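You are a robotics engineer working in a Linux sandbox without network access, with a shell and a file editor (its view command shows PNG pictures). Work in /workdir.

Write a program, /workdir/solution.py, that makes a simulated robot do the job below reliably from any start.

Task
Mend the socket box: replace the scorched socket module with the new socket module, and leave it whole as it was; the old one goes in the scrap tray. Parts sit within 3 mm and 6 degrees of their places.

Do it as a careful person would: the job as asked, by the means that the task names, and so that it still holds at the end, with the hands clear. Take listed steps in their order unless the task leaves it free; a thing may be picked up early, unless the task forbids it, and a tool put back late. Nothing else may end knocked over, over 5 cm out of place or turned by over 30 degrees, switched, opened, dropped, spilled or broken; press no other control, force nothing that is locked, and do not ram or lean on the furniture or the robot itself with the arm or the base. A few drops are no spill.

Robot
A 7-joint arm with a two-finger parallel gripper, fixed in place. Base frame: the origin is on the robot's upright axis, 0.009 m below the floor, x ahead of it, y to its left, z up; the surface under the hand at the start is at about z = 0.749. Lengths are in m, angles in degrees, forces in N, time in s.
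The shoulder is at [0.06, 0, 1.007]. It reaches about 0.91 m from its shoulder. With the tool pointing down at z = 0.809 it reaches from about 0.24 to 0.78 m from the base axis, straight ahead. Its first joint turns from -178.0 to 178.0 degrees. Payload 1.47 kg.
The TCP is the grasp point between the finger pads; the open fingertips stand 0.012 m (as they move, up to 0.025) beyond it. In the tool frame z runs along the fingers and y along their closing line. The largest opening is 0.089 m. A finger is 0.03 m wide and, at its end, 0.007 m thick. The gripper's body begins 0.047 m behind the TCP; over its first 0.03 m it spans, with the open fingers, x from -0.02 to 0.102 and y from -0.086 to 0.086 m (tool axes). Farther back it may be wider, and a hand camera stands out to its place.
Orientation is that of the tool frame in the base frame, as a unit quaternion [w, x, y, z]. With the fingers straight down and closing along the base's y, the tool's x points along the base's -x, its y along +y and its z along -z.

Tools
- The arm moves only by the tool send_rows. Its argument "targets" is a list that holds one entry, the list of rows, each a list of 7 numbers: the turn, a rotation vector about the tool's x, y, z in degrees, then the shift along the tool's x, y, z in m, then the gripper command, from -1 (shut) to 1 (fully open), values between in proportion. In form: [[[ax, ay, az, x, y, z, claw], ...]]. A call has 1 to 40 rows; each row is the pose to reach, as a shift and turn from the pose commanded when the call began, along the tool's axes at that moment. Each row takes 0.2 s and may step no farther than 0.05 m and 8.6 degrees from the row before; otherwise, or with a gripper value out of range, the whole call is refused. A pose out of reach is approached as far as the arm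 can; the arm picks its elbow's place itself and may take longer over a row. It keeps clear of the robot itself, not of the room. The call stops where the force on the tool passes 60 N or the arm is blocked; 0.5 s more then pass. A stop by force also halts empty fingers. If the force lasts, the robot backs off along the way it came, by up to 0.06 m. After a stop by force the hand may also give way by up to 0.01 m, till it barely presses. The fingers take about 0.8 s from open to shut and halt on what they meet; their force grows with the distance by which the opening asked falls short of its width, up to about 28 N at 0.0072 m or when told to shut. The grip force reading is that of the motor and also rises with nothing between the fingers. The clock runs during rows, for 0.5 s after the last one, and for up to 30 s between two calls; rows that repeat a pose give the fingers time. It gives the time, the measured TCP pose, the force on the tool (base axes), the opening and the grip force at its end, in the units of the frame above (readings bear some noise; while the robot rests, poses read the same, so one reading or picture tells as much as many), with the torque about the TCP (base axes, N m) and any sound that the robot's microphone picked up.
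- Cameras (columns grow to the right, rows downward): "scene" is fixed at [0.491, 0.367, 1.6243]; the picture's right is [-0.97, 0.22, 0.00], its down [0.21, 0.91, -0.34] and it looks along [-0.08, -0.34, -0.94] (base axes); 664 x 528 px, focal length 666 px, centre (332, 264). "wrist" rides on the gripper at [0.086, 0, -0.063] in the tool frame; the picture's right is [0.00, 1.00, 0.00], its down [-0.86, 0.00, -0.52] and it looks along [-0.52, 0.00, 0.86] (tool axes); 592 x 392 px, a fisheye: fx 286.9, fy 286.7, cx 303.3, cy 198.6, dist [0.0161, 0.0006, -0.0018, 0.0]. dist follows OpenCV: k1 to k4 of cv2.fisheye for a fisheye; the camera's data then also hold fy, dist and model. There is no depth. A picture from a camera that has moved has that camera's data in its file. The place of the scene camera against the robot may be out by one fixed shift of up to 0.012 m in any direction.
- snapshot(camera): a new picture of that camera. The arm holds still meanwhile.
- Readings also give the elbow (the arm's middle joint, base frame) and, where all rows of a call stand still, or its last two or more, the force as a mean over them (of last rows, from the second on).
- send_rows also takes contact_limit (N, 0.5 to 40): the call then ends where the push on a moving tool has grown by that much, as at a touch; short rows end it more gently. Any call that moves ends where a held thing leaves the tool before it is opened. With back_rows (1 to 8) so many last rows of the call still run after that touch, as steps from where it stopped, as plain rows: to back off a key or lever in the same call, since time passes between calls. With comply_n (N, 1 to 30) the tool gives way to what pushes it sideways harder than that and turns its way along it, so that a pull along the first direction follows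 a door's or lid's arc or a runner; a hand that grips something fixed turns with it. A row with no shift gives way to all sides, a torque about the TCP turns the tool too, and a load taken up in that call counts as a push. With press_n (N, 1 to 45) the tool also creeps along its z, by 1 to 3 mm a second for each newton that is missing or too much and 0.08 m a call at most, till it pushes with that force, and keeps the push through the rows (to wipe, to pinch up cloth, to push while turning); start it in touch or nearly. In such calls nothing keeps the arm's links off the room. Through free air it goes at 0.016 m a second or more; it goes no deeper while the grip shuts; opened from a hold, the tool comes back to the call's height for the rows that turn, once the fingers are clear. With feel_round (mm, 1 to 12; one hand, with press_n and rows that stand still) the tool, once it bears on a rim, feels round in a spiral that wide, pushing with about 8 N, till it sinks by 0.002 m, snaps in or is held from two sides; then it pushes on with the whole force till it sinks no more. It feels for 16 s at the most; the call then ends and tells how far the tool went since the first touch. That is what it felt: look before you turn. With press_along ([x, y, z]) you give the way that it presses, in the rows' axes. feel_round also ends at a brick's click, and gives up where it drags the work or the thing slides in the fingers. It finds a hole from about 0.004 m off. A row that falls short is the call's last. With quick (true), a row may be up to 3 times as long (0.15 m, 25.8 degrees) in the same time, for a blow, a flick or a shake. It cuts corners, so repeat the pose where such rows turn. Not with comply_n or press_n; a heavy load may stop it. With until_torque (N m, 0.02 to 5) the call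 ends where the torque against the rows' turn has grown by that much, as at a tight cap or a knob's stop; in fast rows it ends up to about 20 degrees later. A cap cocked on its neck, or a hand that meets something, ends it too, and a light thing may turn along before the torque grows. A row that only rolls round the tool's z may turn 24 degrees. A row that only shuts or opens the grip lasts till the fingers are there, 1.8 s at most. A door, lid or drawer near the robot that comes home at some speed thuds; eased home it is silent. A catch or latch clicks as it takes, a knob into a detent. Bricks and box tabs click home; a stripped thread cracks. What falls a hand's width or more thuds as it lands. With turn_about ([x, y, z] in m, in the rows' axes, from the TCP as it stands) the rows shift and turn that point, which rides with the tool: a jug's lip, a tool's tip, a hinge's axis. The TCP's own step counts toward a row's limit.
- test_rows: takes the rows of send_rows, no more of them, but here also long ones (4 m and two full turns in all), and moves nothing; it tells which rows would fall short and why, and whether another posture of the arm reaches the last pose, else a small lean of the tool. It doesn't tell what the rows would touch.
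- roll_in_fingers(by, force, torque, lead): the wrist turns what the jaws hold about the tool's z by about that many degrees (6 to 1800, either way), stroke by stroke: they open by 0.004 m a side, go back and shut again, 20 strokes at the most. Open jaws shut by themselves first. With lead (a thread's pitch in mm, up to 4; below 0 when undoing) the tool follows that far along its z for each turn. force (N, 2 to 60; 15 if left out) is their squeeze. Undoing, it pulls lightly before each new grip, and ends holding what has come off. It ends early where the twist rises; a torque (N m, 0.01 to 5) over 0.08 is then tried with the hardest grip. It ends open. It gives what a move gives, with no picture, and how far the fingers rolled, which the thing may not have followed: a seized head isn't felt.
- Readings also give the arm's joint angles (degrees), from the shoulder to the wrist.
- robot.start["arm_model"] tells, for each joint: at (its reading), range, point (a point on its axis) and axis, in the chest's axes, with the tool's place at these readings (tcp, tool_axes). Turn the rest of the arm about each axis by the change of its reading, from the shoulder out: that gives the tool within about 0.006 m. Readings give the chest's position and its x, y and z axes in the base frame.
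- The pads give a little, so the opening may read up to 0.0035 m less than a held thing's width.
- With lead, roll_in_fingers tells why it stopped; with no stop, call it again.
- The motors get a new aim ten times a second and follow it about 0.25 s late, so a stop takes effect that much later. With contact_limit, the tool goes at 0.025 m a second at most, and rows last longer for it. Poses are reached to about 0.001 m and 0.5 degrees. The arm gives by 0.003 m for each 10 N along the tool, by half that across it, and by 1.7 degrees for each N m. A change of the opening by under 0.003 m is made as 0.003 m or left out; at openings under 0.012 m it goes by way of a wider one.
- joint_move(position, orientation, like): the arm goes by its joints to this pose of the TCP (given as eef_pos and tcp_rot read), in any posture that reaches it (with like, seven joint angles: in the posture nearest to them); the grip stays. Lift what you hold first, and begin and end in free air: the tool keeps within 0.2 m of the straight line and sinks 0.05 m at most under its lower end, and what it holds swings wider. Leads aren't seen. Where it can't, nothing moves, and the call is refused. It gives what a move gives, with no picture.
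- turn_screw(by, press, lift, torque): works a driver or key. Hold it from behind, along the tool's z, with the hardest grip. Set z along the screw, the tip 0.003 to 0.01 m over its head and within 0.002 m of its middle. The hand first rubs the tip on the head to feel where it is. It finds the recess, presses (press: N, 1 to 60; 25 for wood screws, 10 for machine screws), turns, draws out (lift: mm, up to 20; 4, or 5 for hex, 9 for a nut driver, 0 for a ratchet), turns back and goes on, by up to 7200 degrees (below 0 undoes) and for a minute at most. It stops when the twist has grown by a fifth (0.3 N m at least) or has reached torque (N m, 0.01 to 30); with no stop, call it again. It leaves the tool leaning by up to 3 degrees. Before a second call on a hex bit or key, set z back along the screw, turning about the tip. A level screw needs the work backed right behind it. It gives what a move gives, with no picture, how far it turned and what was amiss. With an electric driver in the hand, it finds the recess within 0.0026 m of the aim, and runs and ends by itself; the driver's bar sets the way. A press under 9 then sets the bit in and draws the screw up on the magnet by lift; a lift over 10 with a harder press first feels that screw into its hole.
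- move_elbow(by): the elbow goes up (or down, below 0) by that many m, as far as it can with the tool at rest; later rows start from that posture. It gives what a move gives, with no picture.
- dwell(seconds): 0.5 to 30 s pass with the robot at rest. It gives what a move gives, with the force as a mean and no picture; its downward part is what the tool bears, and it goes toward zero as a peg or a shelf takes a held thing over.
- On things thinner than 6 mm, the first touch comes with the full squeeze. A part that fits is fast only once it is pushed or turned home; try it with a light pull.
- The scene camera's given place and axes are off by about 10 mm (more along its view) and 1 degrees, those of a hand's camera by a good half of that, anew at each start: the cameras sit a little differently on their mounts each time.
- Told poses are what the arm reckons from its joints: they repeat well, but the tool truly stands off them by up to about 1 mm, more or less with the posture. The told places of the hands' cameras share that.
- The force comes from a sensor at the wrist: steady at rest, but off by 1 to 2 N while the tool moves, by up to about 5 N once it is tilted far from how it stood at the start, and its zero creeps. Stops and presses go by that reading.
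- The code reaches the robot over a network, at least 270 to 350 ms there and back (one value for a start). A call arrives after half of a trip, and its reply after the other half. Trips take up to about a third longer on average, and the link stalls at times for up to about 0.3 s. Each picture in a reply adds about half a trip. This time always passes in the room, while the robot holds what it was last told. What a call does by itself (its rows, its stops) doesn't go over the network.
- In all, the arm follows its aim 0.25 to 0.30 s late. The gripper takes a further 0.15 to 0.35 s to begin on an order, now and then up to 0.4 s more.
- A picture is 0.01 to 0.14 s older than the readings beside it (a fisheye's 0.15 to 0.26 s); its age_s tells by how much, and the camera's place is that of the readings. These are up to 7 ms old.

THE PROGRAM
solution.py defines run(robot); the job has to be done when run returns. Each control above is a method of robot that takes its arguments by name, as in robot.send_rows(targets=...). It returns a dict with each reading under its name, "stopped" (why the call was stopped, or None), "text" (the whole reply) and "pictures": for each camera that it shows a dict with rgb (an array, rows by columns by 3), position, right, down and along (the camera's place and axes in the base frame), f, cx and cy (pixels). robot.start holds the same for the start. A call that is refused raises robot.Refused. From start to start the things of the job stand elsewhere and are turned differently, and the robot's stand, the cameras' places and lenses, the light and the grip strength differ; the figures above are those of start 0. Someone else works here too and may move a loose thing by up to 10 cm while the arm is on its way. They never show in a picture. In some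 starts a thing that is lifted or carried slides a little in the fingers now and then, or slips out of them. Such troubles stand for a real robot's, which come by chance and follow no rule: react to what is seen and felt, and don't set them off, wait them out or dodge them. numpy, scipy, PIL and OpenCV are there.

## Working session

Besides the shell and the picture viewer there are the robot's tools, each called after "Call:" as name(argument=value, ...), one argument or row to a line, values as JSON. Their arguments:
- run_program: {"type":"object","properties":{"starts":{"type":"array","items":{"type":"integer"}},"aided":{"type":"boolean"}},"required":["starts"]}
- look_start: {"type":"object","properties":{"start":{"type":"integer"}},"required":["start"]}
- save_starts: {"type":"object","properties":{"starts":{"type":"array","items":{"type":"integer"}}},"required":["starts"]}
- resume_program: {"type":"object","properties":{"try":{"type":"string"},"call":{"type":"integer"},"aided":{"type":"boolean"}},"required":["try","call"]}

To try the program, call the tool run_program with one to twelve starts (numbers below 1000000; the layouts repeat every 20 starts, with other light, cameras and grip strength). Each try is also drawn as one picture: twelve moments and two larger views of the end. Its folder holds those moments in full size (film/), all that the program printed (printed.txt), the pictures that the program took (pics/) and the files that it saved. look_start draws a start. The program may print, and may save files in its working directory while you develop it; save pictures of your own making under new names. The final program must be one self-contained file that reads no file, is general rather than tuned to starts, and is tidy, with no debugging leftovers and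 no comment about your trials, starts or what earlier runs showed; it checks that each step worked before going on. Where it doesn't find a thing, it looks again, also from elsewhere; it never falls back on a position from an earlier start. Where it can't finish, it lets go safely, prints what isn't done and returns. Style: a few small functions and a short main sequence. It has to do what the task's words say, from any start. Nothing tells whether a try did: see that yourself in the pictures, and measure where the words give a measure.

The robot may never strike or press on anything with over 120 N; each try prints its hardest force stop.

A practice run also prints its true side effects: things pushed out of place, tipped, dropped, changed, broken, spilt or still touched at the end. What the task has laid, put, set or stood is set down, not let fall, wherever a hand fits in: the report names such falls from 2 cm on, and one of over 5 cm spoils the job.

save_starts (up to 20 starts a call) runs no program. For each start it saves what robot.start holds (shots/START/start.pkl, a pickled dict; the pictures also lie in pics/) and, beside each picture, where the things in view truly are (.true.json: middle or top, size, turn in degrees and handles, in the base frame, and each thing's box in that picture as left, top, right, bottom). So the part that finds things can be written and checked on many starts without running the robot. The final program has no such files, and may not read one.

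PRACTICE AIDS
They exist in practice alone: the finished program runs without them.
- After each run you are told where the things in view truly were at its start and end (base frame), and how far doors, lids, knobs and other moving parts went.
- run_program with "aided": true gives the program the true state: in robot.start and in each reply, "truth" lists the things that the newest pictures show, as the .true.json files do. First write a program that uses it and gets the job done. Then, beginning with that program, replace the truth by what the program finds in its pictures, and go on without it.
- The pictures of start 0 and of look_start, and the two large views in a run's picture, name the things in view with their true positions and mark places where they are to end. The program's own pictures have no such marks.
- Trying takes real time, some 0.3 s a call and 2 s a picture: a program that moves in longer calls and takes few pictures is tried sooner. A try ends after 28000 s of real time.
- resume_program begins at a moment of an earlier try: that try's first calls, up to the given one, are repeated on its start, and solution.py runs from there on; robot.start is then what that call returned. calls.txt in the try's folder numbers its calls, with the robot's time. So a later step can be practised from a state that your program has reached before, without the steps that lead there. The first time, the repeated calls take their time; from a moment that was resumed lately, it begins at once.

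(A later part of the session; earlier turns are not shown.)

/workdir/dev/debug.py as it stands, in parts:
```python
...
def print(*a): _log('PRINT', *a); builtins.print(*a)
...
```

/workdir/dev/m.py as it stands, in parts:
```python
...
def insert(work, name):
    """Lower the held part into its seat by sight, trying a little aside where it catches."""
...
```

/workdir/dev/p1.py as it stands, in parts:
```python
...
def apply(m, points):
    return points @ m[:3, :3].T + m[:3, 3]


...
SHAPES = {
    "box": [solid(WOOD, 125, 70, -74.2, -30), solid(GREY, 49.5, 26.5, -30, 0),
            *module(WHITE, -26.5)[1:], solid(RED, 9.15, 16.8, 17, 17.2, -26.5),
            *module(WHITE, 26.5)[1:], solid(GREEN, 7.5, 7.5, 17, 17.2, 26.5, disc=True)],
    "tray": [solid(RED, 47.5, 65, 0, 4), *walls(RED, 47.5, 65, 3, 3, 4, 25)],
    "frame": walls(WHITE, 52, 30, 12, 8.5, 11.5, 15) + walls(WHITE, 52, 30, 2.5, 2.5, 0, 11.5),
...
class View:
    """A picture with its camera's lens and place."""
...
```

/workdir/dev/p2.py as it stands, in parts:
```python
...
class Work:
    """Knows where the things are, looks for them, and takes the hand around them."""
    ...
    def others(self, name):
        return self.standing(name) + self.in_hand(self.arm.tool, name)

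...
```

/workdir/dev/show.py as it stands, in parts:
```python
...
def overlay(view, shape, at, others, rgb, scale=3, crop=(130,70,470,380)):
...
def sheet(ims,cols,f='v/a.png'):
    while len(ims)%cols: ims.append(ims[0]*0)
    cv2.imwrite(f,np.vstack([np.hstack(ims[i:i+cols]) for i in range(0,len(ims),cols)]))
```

```bash
cd /workdir && cat dev/p3.py; cat dev/debug.py
```

```text
# ---------------------------------------------------------------- getting to know the bench

def spot_box(work):
    """Find the box roughly, moving the arm about if it is not in sight."""
    views = [View(work.robot.start["pictures"][camera], np.eye(4)) for camera in ("wrist", "scene")]
    for angle in (15, 55, -25, -60):
        if any(work.locate(view, "box") for view in views):
            return
        work.arm.swing(lookout(pose(yaw=angle)[:3, 0] * 0.5))
        views = [work.look(), work.look("scene")]
    raise Trouble("the box is not to be seen")


def calibrate(work, sightings, height=None):
    """Work out the box's pose and how the wrist camera sits, from the edges in several views."""
    x, y, z = work.at["box"][:3, 3]
    box = pose((x, y, height or z), yaw_of(work.at["box"]))
    play = np.array([0.02, 0.02, 0.0001 if height else 0.02, 0.1, 0.1, 20])

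    def place(view, x):
        return box @ twist(x[:6] * play), view.told @ twist(x[6:] * MOUNTED)
    best = adjust(sightings, place, adjust(sightings, place, np.zeros(12), 5), 1)
    work.at["box"], work.mount = box @ twist(best[:6] * play), twist(best[6:] * MOUNTED)


def measure_box(work):
    """Look at the box from several sides and touch its top."""
    arm, sightings = work.arm, []
    arm.swing(lookout(work.at["box"][:3, 3]))
    for heading, lean in ((-90, 40), (0, 0), (180, 0), (-90, 0)):
        view = work.find("box")
        shape, others = work.shape("box"), work.others("box")
        sightings.append(view.edges(shape, fit(view, shape, work.at["box"], others, PROPPED)[1], others, 2))
        calibrate(work, sightings)
        arm.move(work.at["box"] @ tool_pose((0, 0, 0.045), heading, lean))
    top = work.at["box"] @ MODULE.press
    arm.grip(0.0)
    if not arm.feel(raised(top, -0.008)) or (arm.tool - top)[2, 3] > 0.008:
        raise Trouble("the box is not where it was seen")
    calibrate(work, sightings, (work.at["box"] + arm.tool - top)[2, 3])
    arm.move(raised(top, HOVER))


def odd_spots(work, view):
    """The points around the box that show neither bare bench nor a known thing."""
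    points = grid(work.foot("box")[:3, 3], 0.45, 0.004)
    seen = view.shows(work.others(None), points.reshape(-1, 3)).reshape(points.shape[:2])
    hue = unit(view.colours(view.project(points)) + 10)
    odd = seen & (norm(hue - np.median(hue[seen], 0), axis=2) > 0.075)
    odd = cv2.morphologyEx(np.uint8(odd), cv2.MORPH_OPEN, np.ones((3, 3)))
    return points[::2, ::2][odd[::2, ::2] > 0]


def survey(work):
    spot_box(work)
    measure_box(work)
    work.arm.opening = OPEN
    work.travel(lookout(apply(work.at["box"], np.array([0.04, -0.05, 0]))))
    view = work.find("tray")
    work.find("new module", view)
    work.clutter = odd_spots(work, view)


# ---------------------------------------------------------------- choosing grips and places

# How a part is handled at its seat: the tool's pose on it and its width there; the heights over
# the seat at which it is still free and at which it has gone in; the pose and opening to press it.
Part = namedtuple("Part", "grip width free entered press spread")
FRAME = Part(tool_pose((0, 0, 0.002), 0, 0, 0.06), 0.06, 0.008, 0.0038,
             tool_pose((0, 0, 0.015), 0, 0, 0.047), 0.047)
# Only a corner of each finger fits on a module without pinching its neighbours.
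MODULE = Part(tool_pose((-0.0093, 0, 0.0108), 0, 35), 0.048, 0.02, 0.0148,
              tool_pose((0, 0, 0.017), -90, 0, 0.0), 0.0)
PARTS = {"frame": FRAME, "old module": MODULE, "new module": MODULE}
Move = namedtuple("Move", "cost tool width place target")


def awkwardness(work, tool, width, points, floor):
    """The cost of a tool pose by the arm's reach and by what stands near the open hand."""
    hand = [(fingers(width + 0.012) + BODY, tool)]
    lowest = tool[2, 3] + min(np.minimum(s.low * tool[2, :3], s.high * tool[2, :3]).sum() for s in hand[0][0])
    if strain(tool) == np.inf or lowest < floor + 0.003:
        return np.inf
    gap = clearance(hand, points[points[:, 2] > floor + 0.003])
    low, tall = (clearance(hand, work.clutter + height * UP) < 0.004 for height in (0.012, 0.1))
    return strain(tool) + max(12 - 1000 * gap, 0) + 15 * low + tall if gap > 0.0015 else np.inf


def grips(work, name):
    """Ways to pinch a part as it lies: (cost, tool pose, width, whether it suits the seat)."""
    at, part = work.at.get(name, work.at["box"]), PARTS[name]
    if at[2, 2] > 0.9:
        yield from ((0, at @ pose(yaw=turn) @ part.grip, part.width, True) for turn in (0, 180))
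    if name in work.seated:
        return
    pieces = [SHAPES[name]] + ([[bar] for bar in walls(WHITE, 52, 30, 12, 8.5, 0, 15)] if part is FRAME else [])
    for piece, turn, lean, back in product(pieces, range(0, 360, 90), (0, 15, 30, 55), (0, 0.006)):
        foot, size = footing(piece, at)
        width = size[0 if turn % 180 else 1]
        height = max(0.0035 + 0.015 * np.sin(np.radians(lean)), size[2] / 2 - 0.006)
        tool = foot @ tool_pose(height * UP, turn, lean, min(width, OPEN)) @ pose(-back * UP)
        local = inv(work.at["box"]) @ tool
        room_to_lean = local[1, 3] < -0.1 and abs(local[1, 1]) > 0.9
        if width < 0.07 and (lean < 45 or room_to_lean):
            yield 1 + lean / 20 + 500 * back + 100 * abs(width - part.width), tool, width, False


def free_spots(work, name, points):
    """Spots of bare bench between the robot and the box, with their costs."""
    points, liked = np.vstack([points, work.clutter])[:, :2], -0.2 if name == "frame" else 0.02
    spots = []
    for x, y in product(np.arange(-0.22, 0.23, 0.04), (-0.165, -0.2)):
        spot = apply(work.foot("box"), np.array([x, y, 0]))
        room = norm(points - spot[:2], axis=1).min()
        spots.append((10 * abs(x - liked) - 10 * y + 200 * max(0.09 - room, 0), spot))
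    return sorted(spots, key=lambda spot: spot[0])[:5]


def targets(work, name, hold, spot):
    """Poses for a held part on a spot, square to the box, which leave the hand pointing down."""
    box = work.at["box"]
    for face, turn in product(FACES, range(0, 360, 90)):
        turned = pose(yaw=yaw_of(box) + turn) @ face
        tool = turned @ inv(hold)
        if abs(tool[:3, 1] @ box[:3, 1]) > 0.9 and -38 < lean_of(tool) < 52:
            yield stood(SHAPES[name], turned, spot)


def moves(work, name, goal):
    """Ways to take a part to its goal, or to the bench for a better grip, with their costs."""
    points, tool_now, box = work.obstacles(name), work.arm.tool, work.at["box"]
    places = [("bench", *spot) for spot in free_spots(work, name, points)]
    places += [("tray", 0, work.floor(work.at["tray"][:3, 3])[1])] * (goal == "tray")
    at = tool_now @ work.hold if work.held else work.at.get(name, box)
    floor = footing(SHAPES[name], at)[0][2, 3]
    for cost, tool, width, suits in [(0, tool_now, work.arm.pinch, False)] if work.held else grips(work, name):
        lying = not work.held and name not in work.seated
        cost += awkwardness(work, tool, width, points, floor) if lying else min(strain(tool), 50)
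        cost += abs(wrist_turn(tool) - wrist_turn(tool_now)) / 200
        hold = inv(tool) @ at
        options = [(strain(raised(box @ inv(hold), 0.06)), "box", box)] * (suits and goal == "box")
        for place, extra, spot in places if cost < np.inf else ():
            for target in targets(work, name, hold, spot):
                still_to_do = 0 if place == goal else 20 * (2 - target[2, 2])
                options.append((extra + still_to_do + awkwardness(work, target @ inv(hold), width, points, spot[2]),
                                place, target))
        for extra, place, target in options:
            turning = abs(wrist_turn(target @ inv(hold)) - wrist_turn(tool)) / 150
            yield Move(cost + extra + turning, tool, width, place, target)


# ---------------------------------------------------------------- handling the parts

def rock_loose(arm, seat):
    """Rock a gripped part out of the box, pulling with less than the block's weight."""
    start, pivot, pull = arm.tool, raised(seat, -0.005), 7.0
    for axis in np.eye(6)[[4, 3] * 8]:
        tilts = (1.5, 3, 3, 1.5, 0, -1.5, -3, -3, -1.5, 0)
        arm.push(pull, UP, [pivot @ twist(tilt * axis) @ inv(pivot) @ arm.tool for tilt in tilts])
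        pull += 0.25
        if (arm.tool - start)[2, 3] > 0.017:
            if arm.force[2] > -4:
                return True
            arm.feel(start)
            pull *= 0.7
    return False


def pick(work, name, move):
    arm, host = work.arm, "box" if name in work.seated else name
    arm.opening = move.width + 0.012
    tool = work.hover(host, move.tool)
    arm.move(raised(tool, 0.8 * HOVER))
    if not arm.settle(tool) and (arm.tool - tool)[2, 3] > 0.003:
        raise Trouble(f"the fingers met something beside the {name}")
    arm.grip(0.0)
    work.held, work.hold = name, inv(arm.tool) @ work.at[host]
    work.seated.discard(name)
    if abs(arm.pinch - move.width) > 0.005 or (host == "box" and not rock_loose(arm, work.at["box"])):
        release(work)
        raise Trouble(f"the {name} did not come up")
    arm.move(raised(tool, HOVER))


def release(work):
    """Open the fingers, rise, and note where the part was left."""
    arm, name = work.arm, work.held
    work.at[name], work.held = arm.tool @ work.hold, None
    arm.grip(min(arm.width + 0.014, OPEN))
    arm.move(raised(arm.tool, HOVER))


def set_down(work, name, move):
    arm, tool = work.arm, move.target @ inv(work.hold)
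    if move.place == "tray":
        tool = raised(work.hover("tray", raised(tool, 0.05)), -0.05)
    work.travel(raised(tool, HOVER))
    if not arm.feel(raised(tool, -0.015), 3) or (arm.tool - tool)[2, 3] > 0.014:
        raise Trouble(f"the {name} found no level footing")
    release(work)


def insert(work, name):
    """Lower the held part into its seat by sight, trying a little aside where it catches."""
    arm, part = work.arm, PARTS[name]

    def over_seat(x, y, height):
        return work.at["box"] @ pose((x, y, height)) @ inv(work.hold)
    work.travel(over_seat(0, 0, HOVER))
    work.sight_held()
    arm.feel(over_seat(0, 0, part.free + 0.002))
    for x, y in 0.0007 * np.array([(0, 0), (0, 0), (1, 0), (-1, 0), (0, 1), (0, -1), *product((2, -2), (0, 1, -1))]):
        work.sight_held()
        arm.settle(over_seat(x, y, part.free))
        arm.feel(over_seat(x, y, -0.002))
        if (arm.tool - over_seat(x, y, part.entered))[2, 3] < 0:
            release(work)
            work.seat(name)
            return
        arm.move(raised(arm.tool, 0.004))
    raise Trouble(f"the {name} does not go in")


def recover(work, name):
    """After a setback: get clear, and find the part again if it fell."""
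    if work.held and not work.arm.pinch:
        release(work)
        work.find(name)
        off = inv(work.at["box"]) @ work.at[name]
        if norm(off[:2, 3]) < 0.003 and off[2, 3] < PARTS[name].entered and norm(turn_of(off)) < 12:
            work.seat(name)
    elif work.arm.tool[2, 3] < work.at["box"][2, 3] + 0.1:
        work.arm.move(raised(work.arm.tool, HOVER))


def bring(work, name, goal):
    """Take a part to the "bench", the "tray" or the "box", with as many grips as that needs."""
    setbacks, rng = 0, np.random.default_rng(0)
    for _ in range(16):
        try:
            if goal == "box" and name in work.seated:
                return
            ways = [move for move in moves(work, name, goal) if move.cost < np.inf]
            if not ways:
                raise Trouble(f"there is no way to take the {name} to the {goal}")
            move = min(ways, key=lambda way: way.cost + rng.uniform(0, max(setbacks - 1, 0)))
            if not work.held:
                pick(work, name, move)
            if move.place == "box":
                insert(work, name)
            else:
                set_down(work, name, move)
            if move.place == goal:
                return
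        except Trouble as trouble:
            print(f"Trying again: {trouble}.")
            setbacks += 1
            recover(work, name)
    raise Trouble(f"the {name} could not be taken to the {goal}")


def press_home(work, name):
    """Press a part down with the fingertips; tells whether it snapped in and lies level."""
    arm, part = work.arm, PARTS[name]
    arm.opening = part.spread
    tool = work.hover("box", min((work.at["box"] @ pose(yaw=turn) @ part.press for turn in (0, 180)),
                                 key=lambda m: strain(m) + abs(wrist_turn(m) - wrist_turn(arm.tool))))
    arm.settle(raised(tool, part.free))
    arm.feel(raised(tool, -0.003))
    if (arm.tool - tool)[2, 3] < part.entered:
        for force in (12, 22, 32, 40, 45, 45):
            arm.push(force, -UP, [arm.tool] * 6, comply_n=2)
            if "snap" in arm.heard:
                break
        arm.push(1, -UP, [arm.tool] * 6, comply_n=2)
    proud = (arm.tool - tool)[2, 3]
    arm.move(raised(tool, HOVER))
    return "snap" in arm.heard and abs(proud) < 0.002


def install(work, name):
    for attempt in range(3):
        if attempt:
            bring(work, name, "bench")
        work.arm.heard = ""
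        bring(work, name, "box")
        if press_home(work, name):
            return
    raise Trouble(f"the {name} does not snap in")


def scrap(work, name):
    for _ in range(3):
        bring(work, name, "tray")
        work.find(name)
        if (np.abs((inv(work.at["tray"]) @ work.foot(name))[:3, 3]) < (0.04, 0.055, 0.02)).all():
            return
    raise Trouble(f"the {name} does not stay in the tray")


def withdraw(work):
    """Set down whatever is still held, and lift the hand clear."""
    if work.held:
        try:
            bring(work, work.held, "bench")
        except Trouble:
            if work.held:
                work.arm.feel(raised(work.arm.tool, -0.12))
                release(work)
    work.arm.send(line(work.arm.tool, raised(work.arm.tool, 0.08)))


def run(robot):
    work = Work(robot)
    steps = [("find the things", lambda: survey(work)),
             ("take the cover frame off", lambda: bring(work, "frame", "bench")),
             ("put the scorched module in the scrap tray", lambda: scrap(work, "old module")),
             ("fit the new module", lambda: install(work, "new module")),
             ("put the cover frame back", lambda: install(work, "frame"))]
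    try:
        while steps:
            steps[0][1]()
            steps.pop(0)
        print("The socket box is mended.")
    except (Trouble, robot.Refused) as trouble:
        print(f"Stopped: {trouble}. Not done: {'; '.join(text for text, _ in steps)}.")
    withdraw(work)


# ======== development recorder ========
import io, pickle, builtins, time, traceback
_LOG, _SHOTS, _W, _N = io.StringIO(), [], [], [0]
def _log(*a): builtins.print(*a, file=_LOG)
def print(*a): _log('PRINT', *a); builtins.print(*a)
def _p(m): return '%s y%.1f tilt%.1f' % (np.round(m[:3, 3] * 1000, 1).tolist(), yaw_of(m), np.degrees(np.arccos(np.clip(m[2, 2], -1, 1))))
def _d(m): return '%s %s' % (np.round(m[:3, 3] * 1000, 2).tolist(), np.round(turn_of(m), 2).tolist())
class _Rec:
    def __init__(s, r): s.r, s.start, s.Refused, s.t = r, r.start, r.Refused, 0
    def __getattr__(s, n):
        def f(**k):
            _N[0] += 1
            rep = getattr(s.r, n)(**k); w = _W[0]
            if n == 'snapshot':
                _SHOTS.append(dict(rep['pictures'][k['camera']], tool=w.arm.tool, width=w.arm.width, at=dict(w.at), mount=w.mount, seated=set(w.seated), held=w.held, hold=w.hold, clutter=w.clutter, call=_N[0], truth={t['name']: t for t in rep.get('truth') or []}))
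                _log('  #%d shot %d' % (_N[0], len(_SHOTS) - 1))
            elif n == 'test_rows':
                if 'would fall short' in rep: _log('  #%d SHORT' % _N[0], rep['text'][:200])
            else:
                s.t = rep['clock']
                extra = [(a, b) for a, b in rep.items() if a == 'heard' or 'out of reach' in a]
                _log('  #%d t%.0f' % (_N[0], s.t), {a: b for a, b in k.items() if a in ('press_n', 'contact_limit')} or '', rep['eef_pos'], 'F', rep['wrist_force'], 'M', rep['moment'], 'w', rep['width'], (rep['stopped'] or '').replace('the force on the tool changed by as much as was asked', 'touch')[:60].split(';')[0], extra or '', 'elbow %.2f' % rep['elbow'][2])
            return rep
        return f
def _wrap(owner, name, after=None, before=None):
    d = globals() if owner is None else None
    f = d[name] if d else getattr(owner, name)
    def g(*a, **k):
        if before: _log(before(*a, **k))
        r = f(*a, **k)
        if after: _log(after(r, *a, **k))
        return r
    if d: d[name] = g
    else: setattr(owner, name, g)
_FITS = []
_fit = fit
def fit(*a):
    r = _fit(*a); _FITS.append(r[0] - 0.1 * (a[4] is PROPPED)); return r
def _fits():
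    r = 'best %.2f of %d first %s' % (max(_FITS + [0]), len(_FITS), np.round(_FITS[:4], 2).tolist()); _FITS.clear(); return r
_wrap(Work, '__init__', lambda r, w, *a: _W.append(w) or '')
_wrap(Work, 'locate', lambda r, w, v, n: 'LOCATE %s %s %s %s' % (n, r, _fits(), _p(w.at[n]) if r else ''))
_wrap(Work, 'sight_held', lambda r, w: 'SIGHT %s in box %s | change of hold %s' % (w.held, _d(inv(w.at['box']) @ w.arm.tool @ w.hold), _d(inv(_SHOTS[-1]['hold']) @ w.hold)))
_wrap(Arm, 'settle', lambda r, a, g: 'SETTLE %s %s' % (r, np.round(((a.tool - g) @ [0, 0, 0.023, 1])[:3] * 1000, 2).tolist()))
_wrap(Arm, 'feel', lambda r, a, g, *x: '    feel %s %s' % (r, np.round(((a.tool - g) @ [0, 0, 0.023, 1])[:3] * 1000, 2).tolist()))
_wrap(None, 'calibrate', lambda r, w, *a: 'CALIB %s mount %s' % (_p(w.at['box']), _d(w.mount)))
_wrap(None, 'pick', before=lambda w, n, m: 'PICK %s cost %.1f lean %.0f turn %.0f w %.3f -> %s %s' % (n, m.cost, lean_of(m.tool), wrist_turn(m.tool), m.width, m.place, _p(inv(w.at['box']) @ m.target)))
_wrap(None, 'insert', before=lambda w, n: 'INSERT ' + n)
_wrap(None, 'set_down', before=lambda w, n, m: 'SETDOWN ' + n)
_wrap(None, 'press_home', lambda r, w, n: 'PRESSED %s %s' % (n, r), lambda w, n: 'PRESS ' + n)
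_run = run
def run(robot):
    t = time.process_time()
    try:
        _run(_Rec(robot))
    except Exception:
        _log(traceback.format_exc()); raise
    finally:
        _log('CPU %.0f' % (time.process_time() - t))
        pickle.dump(_SHOTS, open('shots.pkl', 'wb')); open('log.txt', 'w').write(_LOG.getvalue())
```

```bash
cd /workdir && grep -v '^ ' runs/015_start4/log.txt | cut -c1-220
```

```text
LOCATE box True best 0.76 of 4 first [0.05, -0.04, 0.76, 0.68] [589.6, -55.1, 822.2] y-89.4 tilt0.2
LOCATE box True best 0.73 of 4 first [0.27, 0.2, 0.73, 0.63] [594.0, -47.7, 823.5] y-89.4 tilt0.0
CALIB [594.1, -47.0, 824.9] y-89.4 tilt0.0 mount [0.07, -0.01, 0.13] [0.02, -0.19, -0.02]
LOCATE box True best 0.63 of 3 first [0.63, 0.6, 0.5] [590.9, -46.9, 822.8] y-89.5 tilt0.0
CALIB [594.2, -49.8, 817.1] y-89.3 tilt0.0 mount [2.89, -4.15, 6.59] [-0.64, -0.16, -0.17]
LOCATE box True best 0.70 of 3 first [0.5, 0.7, 0.61] [592.8, -48.6, 815.3] y-89.3 tilt0.3
CALIB [593.8, -50.8, 813.5] y-89.2 tilt0.0 mount [3.48, -1.9, 9.24] [-0.15, -0.04, -0.29]
LOCATE box True best 0.61 of 7 first [0.61, 0.55, 0.44, 0.55] [594.6, -51.7, 813.0] y-89.1 tilt0.2
CALIB [594.2, -51.4, 812.2] y-89.0 tilt0.0 mount [3.64, -1.6, 10.35] [0.05, 0.06, -0.48]
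CALIB [594.2, -51.4, 812.4] y-89.0 tilt0.0 mount [3.63, -1.48, 10.22] [0.07, 0.06, -0.49]
LOCATE tray True best 0.70 of 3 first [0.44, 0.7, 0.65] [589.4, 160.8, 736.9] y91.3 tilt0.1
LOCATE new module True best 0.85 of 8 first [0.85, 0.74, 0.49, 0.48] [467.9, -187.5, 750.9] y-58.9 tilt90.1
PICK frame cost 2.4 lean -0 turn 97 w 0.060 -> bench [-180.0, -165.0, -74.2] y-0.0 tilt0.0
LOCATE box True best 0.74 of 2 first [0.74, 0.64] [594.1, -50.9, 812.2] y-88.9 tilt0.2
SETTLE True [-0.0, 0.24, 0.11]
SETDOWN frame
PICK old module cost 0.3 lean 35 turn 96 w 0.048 -> tray [-211.5, -0.7, -58.5] y0.0 tilt0.2
LOCATE box True best 0.67 of 2 first [0.67, 0.56] [593.8, -50.7, 812.7] y-88.9 tilt0.2
SETTLE True [0.58, 0.31, 0.63]
SETDOWN old module
LOCATE tray True best 0.61 of 2 first [0.61, 0.53] [590.0, 162.1, 738.2] y91.1 tilt0.2
LOCATE old module True best 0.70 of 2 first [0.7, 0.62] [591.5, 162.1, 758.1] y-89.4 tilt0.2
PICK new module cost 44.8 lean 0 turn 56 w 0.031 -> bench [20.0, -163.3, -61.4] y90.0 tilt90.2
LOCATE new module True best 0.90 of 2 first [0.9, 0.81] [469.6, -186.6, 750.2] y-59.4 tilt90.0
SETTLE True [0.12, 0.23, -0.2]
SETDOWN new module
PICK new module cost 43.7 lean -0 turn 192 w 0.048 -> bench [21.7, -165.0, -61.4] y0.0 tilt90.0
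LOCATE new module True best 0.67 of 2 first [0.67, 0.56] [427.9, -74.3, 748.9] y0.7 tilt89.8
SETTLE True [0.2, -0.51, 0.05]
SETDOWN new module
PICK new module cost 25.4 lean 55 turn 100 w 0.048 -> bench [20.0, -165.0, -60.7] y0.0 tilt0.2
LOCATE new module True best 0.84 of 2 first [0.84, 0.74] [428.2, -77.4, 749.4] y-88.4 tilt90.5
SETTLE True [0.27, -0.09, -0.24]
SETDOWN new module
PICK new module cost 0.1 lean 35 turn 102 w 0.048 -> box [-0.0, 0.0, 0.0] y-0.0 tilt0.0
LOCATE new module True best 0.85 of 2 first [0.85, 0.69] [429.8, -75.2, 751.4] y-88.8 tilt0.3
SETTLE True [0.12, -0.03, 0.28]
INSERT new module
LOCATE box True best 0.69 of 4 first [0.56, 0.61, 0.69, 0.58] [593.5, -51.4, 812.8] y-88.9 tilt0.2
SIGHT new module in box [0.01, -0.47, 39.24] [0.05, -0.3, -0.16] | change of hold [0.14, -0.59, -1.29] [-0.05, -0.39, -0.07]
LOCATE box True best 0.67 of 4 first [0.45, 0.47, 0.67, 0.57] [593.8, -51.1, 813.0] y-88.9 tilt0.4
SIGHT new module in box [0.97, -1.68, 23.66] [-0.01, -2.98, -0.2] | change of hold [1.34, -1.5, 2.81] [0.01, -2.9, 0.06]
SETTLE True [-0.25, 0.15, -0.16]
LOCATE box True best 0.69 of 4 first [0.58, 0.65, 0.69, 0.59] [593.5, -51.4, 812.6] y-88.8 tilt0.4
SIGHT new module in box [0.27, -1.31, 24.04] [-0.02, 11.78, 0.02] | change of hold [0.07, -1.26, 4.83] [-0.03, 11.76, 0.01]
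SETTLE False [-0.38, 0.95, 0.4]
LOCATE box True best 0.74 of 4 first [0.66, 0.66, 0.74, 0.64] [593.5, -50.9, 812.7] y-88.8 tilt0.3
SIGHT new module in box [-0.41, -0.65, 25.28] [-0.13, 1.36, 0.14] | change of hold [-0.0, -0.5, 0.65] [-0.0, 0.53, -0.04]
SETTLE False [0.23, -0.14, 1.31]
LOCATE box True best 0.69 of 4 first [0.58, 0.54, 0.69, 0.64] [593.6, -51.5, 813.3] y-88.8 tilt0.3
SIGHT new module in box [0.15, 0.57, 24.63] [-0.11, -0.62, 0.27] | change of hold [-0.08, 0.34, -0.44] [-0.1, -0.21, 0.44]
SETTLE True [-0.24, 0.46, 0.17]
LOCATE box True best 0.75 of 4 first [0.64, 0.64, 0.75, 0.65] [593.5, -51.3, 812.5] y-88.7 tilt0.3
SIGHT new module in box [-1.04, -0.45, 25.14] [-0.24, 0.43, -0.38] | change of hold [0.36, -0.08, 0.22] [0.0, 0.19, -0.45]
SETTLE False [-0.71, 0.01, 1.3]
LOCATE box True best 0.75 of 4 first [0.65, 0.65, 0.75, 0.65] [593.4, -50.9, 812.7] y-88.7 tilt0.4
SIGHT new module in box [-0.86, 0.61, 25.01] [0.18, -0.03, 0.21] | change of hold [-0.97, -0.02, -0.11] [0.0, 0.06, 0.1]
SETTLE False [-0.6, 0.1, 1.2]
LOCATE box True best 0.76 of 4 first [0.58, 0.58, 0.76, 0.66] [593.5, -51.4, 813.0] y-88.8 tilt0.4
SIGHT new module in box [-0.09, -0.86, 24.51] [-0.24, -0.06, -0.05] | change of hold [0.24, 0.18, -0.32] [0.02, 0.1, -0.07]
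SETTLE True [0.06, 1.18, 0.1]
LOCATE box True best 0.65 of 4 first [0.6, 0.57, 0.65, 0.55] [593.4, -51.6, 813.6] y-88.7 tilt0.5
SIGHT new module in box [0.02, 0.05, 23.1] [0.26, 0.03, -0.02] | change of hold [0.15, 0.14, -0.63] [0.02, -0.03, -0.05]
SETTLE True [-0.51, 0.98, 0.47]
LOCATE box True best 0.61 of 4 first [0.56, 0.51, 0.61, 0.59] [593.6, -52.1, 814.3] y-88.8 tilt0.5
SIGHT new module in box [-0.06, 0.58, 22.42] [0.01, -0.19, -0.08] | change of hold [0.0, -0.15, -0.02] [0.0, 0.07, -0.06]
SETTLE True [0.64, 1.12, 0.03]
LOCATE box True best 0.61 of 4 first [0.51, 0.51, 0.61, 0.58] [593.8, -52.3, 815.0] y-88.6 tilt0.5
SIGHT new module in box [0.02, 0.4, 22.01] [0.02, 0.28, -0.06] | change of hold [0.01, 0.57, 0.24] [0.02, -0.01, 0.17]
SETTLE True [-0.02, 0.26, -0.07]
LOCATE box True best 0.67 of 4 first [0.56, 0.56, 0.67, 0.62] [593.3, -51.9, 814.3] y-88.5 tilt0.5
SIGHT new module in box [-1.27, 1.39, 23.15] [-0.02, -0.25, -0.09] | change of hold [-0.11, 0.91, 0.65] [-0.02, -0.24, 0.02]
SETTLE True [-0.25, 0.07, -0.7]
LOCATE box True best 0.69 of 4 first [0.58, 0.55, 0.69, 0.61] [593.5, -51.8, 813.8] y-88.5 tilt0.5
SIGHT new module in box [-1.13, 5.21, 23.64] [0.05, 0.39, 0.33] | change of hold [0.04, 4.95, -0.18] [0.04, 0.17, 0.0]
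SETTLE True [0.21, -0.59, 0.84]
PRINT Trying again: the new module does not go in.
SETDOWN new module
PICK new module cost 0.0 lean 35 turn 102 w 0.048 -> box [0.0, -0.0, 0.0] y0.0 tilt0.0
LOCATE new module True best 0.72 of 2 first [0.48, 0.72] [426.6, -77.2, 755.0] y-89.5 tilt8.8
SETTLE True [0.01, -0.11, 0.12]
INSERT new module
LOCATE box True best 0.66 of 4 first [0.52, 0.53, 0.66, 0.56] [593.4, -51.3, 813.1] y-88.7 tilt0.6
SIGHT new module in box [0.22, -0.92, 36.4] [0.19, -4.77, -0.75] | change of hold [-0.16, -0.88, -4.34] [-0.3, -4.5, -1.07]
LOCATE box True best 0.67 of 4 first [0.5, 0.49, 0.67, 0.56] [593.7, -51.7, 813.0] y-88.6 tilt0.7
SIGHT new module in box [-0.6, -0.11, 22.42] [-0.31, -0.29, -0.16] | change of hold [0.76, 0.19, 0.12] [-0.09, -0.26, -0.21]
SETTLE True [0.14, -0.12, 0.35]
PRESS new module
LOCATE box True best 0.46 of 6 first [0.45, 0.38, 0.46, 0.38] [593.3, -51.8, 812.5] y-88.7 tilt0.1
SETTLE True [0.13, -0.21, -0.41]
PRESSED new module True
PICK frame cost 0.5 lean 0 turn 252 w 0.060 -> box [0.0, -0.0, 0.0] y-0.0 tilt0.0
LOCATE frame True best 0.66 of 2 first [0.66, 0.54] [426.8, 124.3, 738.7] y-88.8 tilt0.3
SETTLE True [0.16, 0.08, 0.65]
INSERT frame
LOCATE box True best 0.63 of 6 first [0.63, 0.63, 0.59, 0.48] [593.9, -51.9, 812.9] y-88.9 tilt0.1
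SIGHT frame in box [-0.09, -0.1, 38.57] [0.1, -0.4, -0.09] | change of hold [0.12, -0.52, -0.34] [0.28, -0.3, -0.22]
LOCATE box True best 0.61 of 6 first [0.61, 0.49, 0.57, 0.51] [594.2, -52.0, 812.8] y-88.6 tilt0.3
SIGHT frame in box [0.06, -0.23, 9.73] [-0.23, -0.24, -0.27] | change of hold [0.4, 0.44, 0.35] [0.24, -0.26, 0.15]
SETTLE True [-0.16, -0.06, -0.28]
LOCATE box True best 0.62 of 4 first [0.62, 0.62, 0.61, 0.48] [593.9, -52.0, 812.4] y-88.7 tilt0.3
SIGHT frame in box [-0.04, 1.06, 9.54] [0.14, 0.15, 0.32] | change of hold [-0.24, 0.27, -0.44] [0.03, 0.17, 0.03]
SETTLE True [-0.51, -0.33, -0.06]
PRESS frame
LOCATE box True best 0.74 of 2 first [0.74, 0.63] [594.0, -51.6, 812.9] y-88.9 tilt0.3
SETTLE True [0.12, 0.23, 0.09]
PRESSED frame True
PRINT The socket box is mended.
CPU 23
```

```bash
cd /workdir && cat runs/015_start0/log.txt | cut -c1-260; cat dev/show.py; cat dev/mont.py; cat dev/pick.py
```

```text
LOCATE box True best 0.73 of 2 first [0.73, 0.68] [571.0, 85.7, 822.3] y-83.9 tilt0.1
  #1 t5  [0.5221, 0.0777, 0.9999] F [-0.3, 0.0, 0.0] M [0.01, 0.01, -0.01] w 0.0888   elbow 1.29
  #2 shot 0
LOCATE box True best 0.70 of 2 first [0.7, 0.61] [570.0, 88.5, 821.5] y-83.8 tilt0.1
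CALIB [570.0, 89.0, 820.2] y-83.9 tilt0.0 mount [0.04, 0.02, -0.11] [0.03, -0.09, -0.01]
  #4 t9  [0.5552, 0.088, 0.8821] F [0.0, -0.2, -0.7] M [0.03, 0.0, 0.0] w 0.0888   elbow 1.29
  #5 shot 1
LOCATE box True best 0.61 of 9 first [0.61, 0.54, 0.44, 0.54] [571.9, 87.9, 819.0] y-83.9 tilt0.0
CALIB [574.0, 86.0, 822.4] y-84.4 tilt0.0 mount [0.83, -1.56, -3.37] [0.35, 0.47, 0.42]
  #7 t17  [0.5738, 0.085, 0.891] F [0.0, -0.4, 0.4] M [0.07, 0.0, -0.01] w 0.0888   elbow 1.15
  #8 shot 2
LOCATE box True best 0.73 of 5 first [0.44, 0.28, 0.19, 0.73] [572.1, 89.5, 819.8] y-84.4 tilt0.1
CALIB [570.7, 87.2, 822.2] y-84.3 tilt0.0 mount [-0.65, 1.41, -4.06] [0.31, 0.44, 0.29]
  #9 SHORT would fall short: row 18, 19, 20, 21, 22, 23, 24, 25 (row 18: joint 6, 7 at its end (1 is at the shoulder); short by 0.002 m and 9.0 degrees; another posture of the arm reaches the last pose)
PRINT Stopped: a pose is out of reach. Not done: find the things; take the cover frame off; put the scorched module in the scrap tray; fit the new module; put the cover frame back.
  #10 t20  [0.5739, 0.0851, 0.9706] F [-0.2, -0.1, 0.0] M [0.02, -0.03, -0.01] w 0.0888   elbow 1.16
CPU 5
from m import *
def overlay(view, shape, at, others, rgb, scale=3, crop=(130,70,470,380)):
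    im=cv2.resize(np.ascontiguousarray(rgb[...,::-1]),None,fx=scale,fy=scale,interpolation=cv2.INTER_CUBIC)
    rec={}
    orig=view.steps
    def steps(p,n,c,r):
        o,f=orig(p,n,c,r); rec.update(p=p.copy(),o=o,f=f); return o,f
    view.steps=steps; view.edges(shape,at,others,2); view.steps=orig
    for p,o,f in zip(rec.get('p',[]),rec.get('o',[]),rec.get('f',[])):
        q=(p+0.5)*scale-0.5
        cv2.circle(im,(int(q[0]*16),int(q[1]*16)),20,(0,0,255) if not f else (255,0,0) if abs(o)<0.7 else (0,200,255),-1,cv2.LINE_AA,4)
    x0,y0,x1,y1=[c*scale for c in crop]
    return im[y0:y1,x0:x1]
def sheet(ims,cols,f='v/a.png'):
    while len(ims)%cols: ims.append(ims[0]*0)
    cv2.imwrite(f,np.vstack([np.hstack(ims[i:i+cols]) for i in range(0,len(ims),cols)]))
import sys, pickle, numpy as np, cv2
# usage: mont.py shots.pkl out.png cols scale [idx,...] [x0,y0,x1,y1]
S = pickle.load(open(sys.argv[1], 'rb')); cols = int(sys.argv[3]); sc = float(sys.argv[4])
idx = [int(i) for i in sys.argv[5].split(',')] if len(sys.argv) > 5 and sys.argv[5] != 'all' else range(len(S))
crop = [int(i) for i in sys.argv[6].split(',')] if len(sys.argv) > 6 else None
ims = []
for i in idx:
    im = np.ascontiguousarray(S[i]['rgb'][..., ::-1])
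    if im.shape[:2] != (392, 592): im = cv2.resize(im, (592, 392))
    if crop: im = im[crop[1]:crop[3], crop[0]:crop[2]]
    im = cv2.resize(im, None, fx=sc, fy=sc, interpolation=cv2.INTER_CUBIC if sc > 1 else cv2.INTER_AREA)
    cv2.putText(im, f"{i} {S[i].get('tag','')}", (5, 18), 0, 0.6, (0, 255, 255), 1)
    ims.append(im)
while len(ims) % cols: ims.append(ims[0] * 0)
cv2.imwrite(sys.argv[2], np.vstack([np.hstack(ims[i:i + cols]) for i in range(0, len(ims), cols)]))
import sys,pickle,cv2,numpy as np
# pick.py cols scale run:idx ...
cols,sc=int(sys.argv[1]),float(sys.argv[2]); ims=[]
for a in sys.argv[3:]:
    r,ii=a.split(':'); S=pickle.load(open(f'runs/{r}/shots.pkl','rb'))
    for i in ii.split(','):
        im=cv2.resize(np.ascontiguousarray(S[int(i)]['rgb'][...,::-1]),(int(592*sc),int(392*sc)),interpolation=cv2.INTER_CUBIC)
        cv2.putText(im,f'{r}:{i}',(5,18),0,0.6,(0,255,255),1); ims.append(im)
while len(ims)%cols: ims.append(ims[0]*0)
cv2.imwrite('v/a.png',np.vstack([np.hstack(ims[i:i+cols]) for i in range(0,len(ims),cols)]))
```

```bash
cd /workdir && grep -n "shot\|INSERT\|PICK\|SETDOWN\|PRESS" runs/015_start4/log.txt | awk '{printf "%s | ", $0} END {print ""}' | cut -c1-3500; OMP_NUM_THREADS=1 python3 dev/mont.py runs/015_start4/shots.pkl v/a.png 3 1.5 11,12,13,14,25,26 130,70,470,380
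```

```text
4:  #2 shot 0 | 8:  #5 shot 1 | 12:  #8 shot 2 | 16:  #11 shot 3 | 27:  #22 shot 4 | 30:PICK frame cost 2.4 lean -0 turn 97 w 0.060 -> bench [-180.0, -165.0, -74.2] y-0.0 tilt0.0 | 34:  #29 shot 5 | 49:SETDOWN frame | 56:PICK old module cost 0.3 lean 35 turn 96 w 0.048 -> tray [-211.5, -0.7, -58.5] y0.0 tilt0.2 | 59:  #52 shot 6 | 77:SETDOWN old module | 81:  #72 shot 7 | 89:  #81 shot 8 | 91:PICK new module cost 44.8 lean 0 turn 56 w 0.031 -> bench [20.0, -163.3, -61.4] y90.0 tilt90.2 | 95:  #88 shot 9 | 103:SETDOWN new module | 109:PICK new module cost 43.7 lean -0 turn 192 w 0.048 -> bench [21.7, -165.0, -61.4] y0.0 tilt90.0 | 113:  #107 shot 10 | 127:SETDOWN new module | 135:PICK new module cost 25.4 lean 55 turn 100 w 0.048 -> bench [20.0, -165.0, -60.7] y0.0 tilt0.2 | 137:  #129 shot 11 | 145:SETDOWN new module | 152:PICK new module cost 0.1 lean 35 turn 102 w 0.048 -> box [-0.0, 0.0, 0.0] y-0.0 tilt0.0 | 155:  #148 shot 12 | 165:INSERT new module | 169:  #162 shot 13 | 174:  #164 shot 14 | 187:  #171 shot 15 | 196:  #176 shot 16 | 207:  #182 shot 17 | 222:  #190 shot 18 | 231:  #195 shot 19 | 246:  #203 shot 20 | 261:  #211 shot 21 | 276:  #219 shot 22 | 291:  #227 shot 23 | 302:  #233 shot 24 | 315:  #240 shot 25 | 332:SETDOWN new module | 339:PICK new module cost 0.0 lean 35 turn 102 w 0.048 -> box [0.0, -0.0, 0.0] y0.0 tilt0.0 | 342:  #262 shot 26 | 356:INSERT new module | 360:  #278 shot 27 | 365:  #280 shot 28 | 381:PRESS new module | 385:  #295 shot 29 | 401:PRESSED new module True | 402:PICK frame cost 0.5 lean 0 turn 252 w 0.060 -> box [0.0, -0.0, 0.0] y-0.0 tilt0.0 | 405:  #310 shot 30 | 419:INSERT frame | 422:  #324 shot 31 | 427:  #326 shot 32 | 438:  #332 shot 33 | 454:PRESS frame | 457:  #345 shot 34 | 467:PRESSED frame True | 
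```

View /workdir/v/a.png

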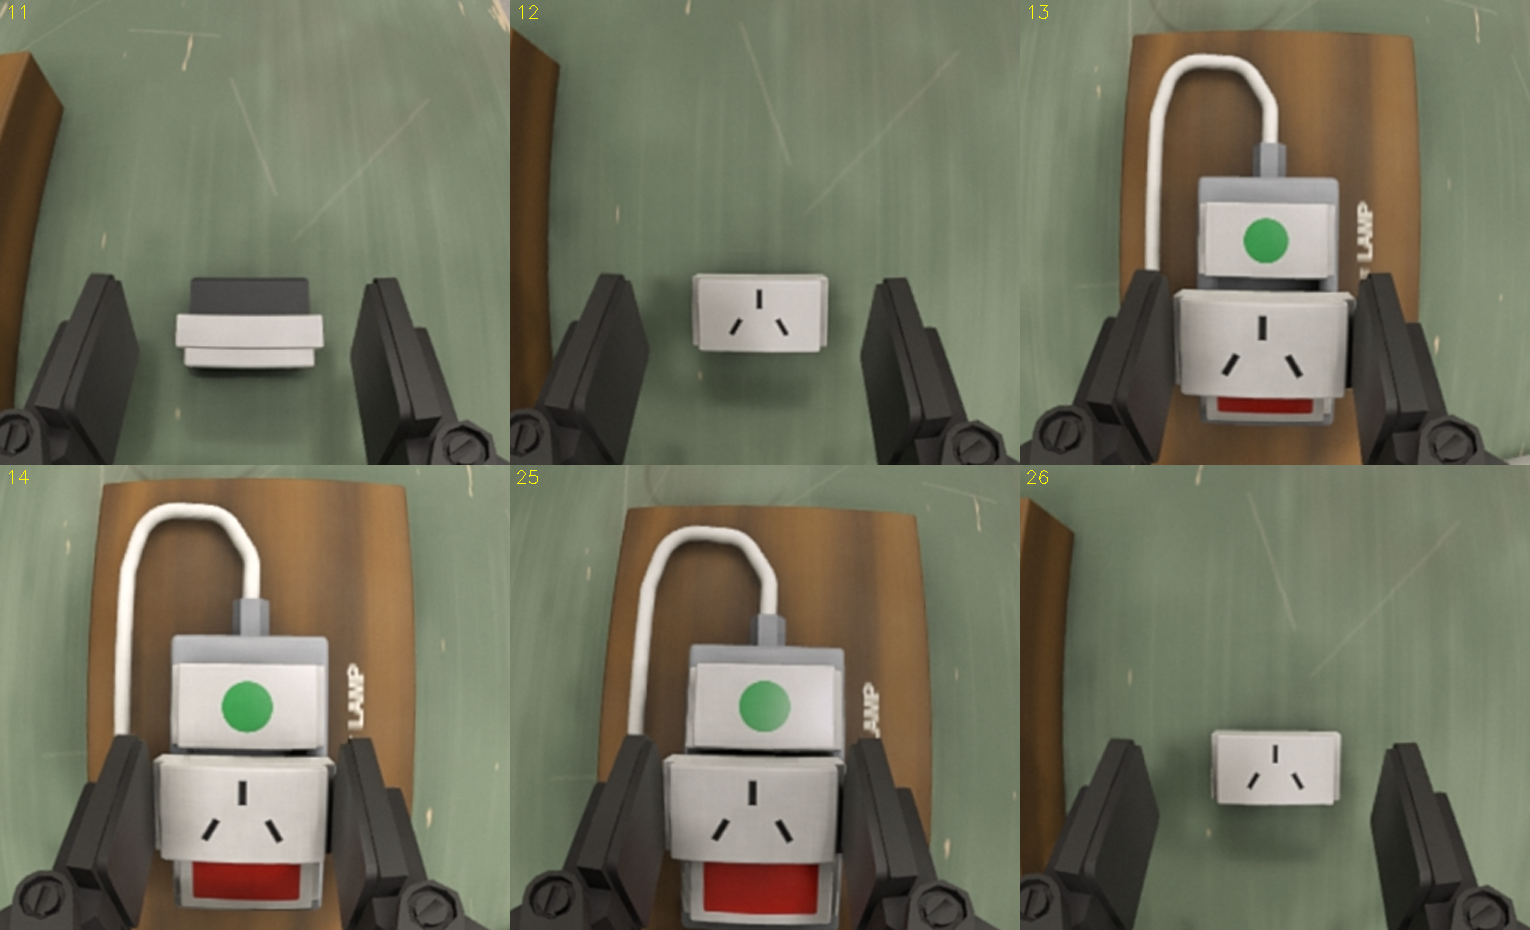

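```bash
cd /workdir && cat > dev/t7.py <<'E'
import sys,pickle; sys.path.insert(0,'dev')
from show import *
S=pickle.load(open('runs/015_start4/shots.pkl','rb'))
class R: start=dict(eef_pos=[0,0,1],tcp_rot=[0,0,1,0],width=0.08,wrist_force=[0,0,0])
def state(s):
    w=Work(R); w.arm.tool=s['tool']; w.arm.width=s['width']; w.at=dict(s['at']); w.mount=s['mount']; w.seated=set(s['seated']); w.held=s['held']; w.hold=s['hold']; w.clutter=s['clutter']
    return w, View(s,w.mount)
if __name__=='__main__':
    ims=[]
    h0=S[13]['hold']
    for i in (13,14):
        w,v=state(S[i]); at=w.arm.tool@h0
        print(w.arm.width, apply(inv(at),v.eye))
        ims.append(overlay(v,SHAPES['new module'],at,w.others('new module'),S[i]['rgb'],5,(215,240,375,355)))
        ims.append(cv2.resize(S[i]['rgb'][240:355,215:375,::-1],None,fx=5,fy=5,interpolation=cv2.INTER_CUBIC))
    sheet(ims,2)
E
OMP_NUM_THREADS=1 python3 dev/t7.py
```

```text
0.048 [ 0.03248074 -0.00419102  0.12104295]
0.048 [ 0.03245627 -0.0038196   0.12215089]
```

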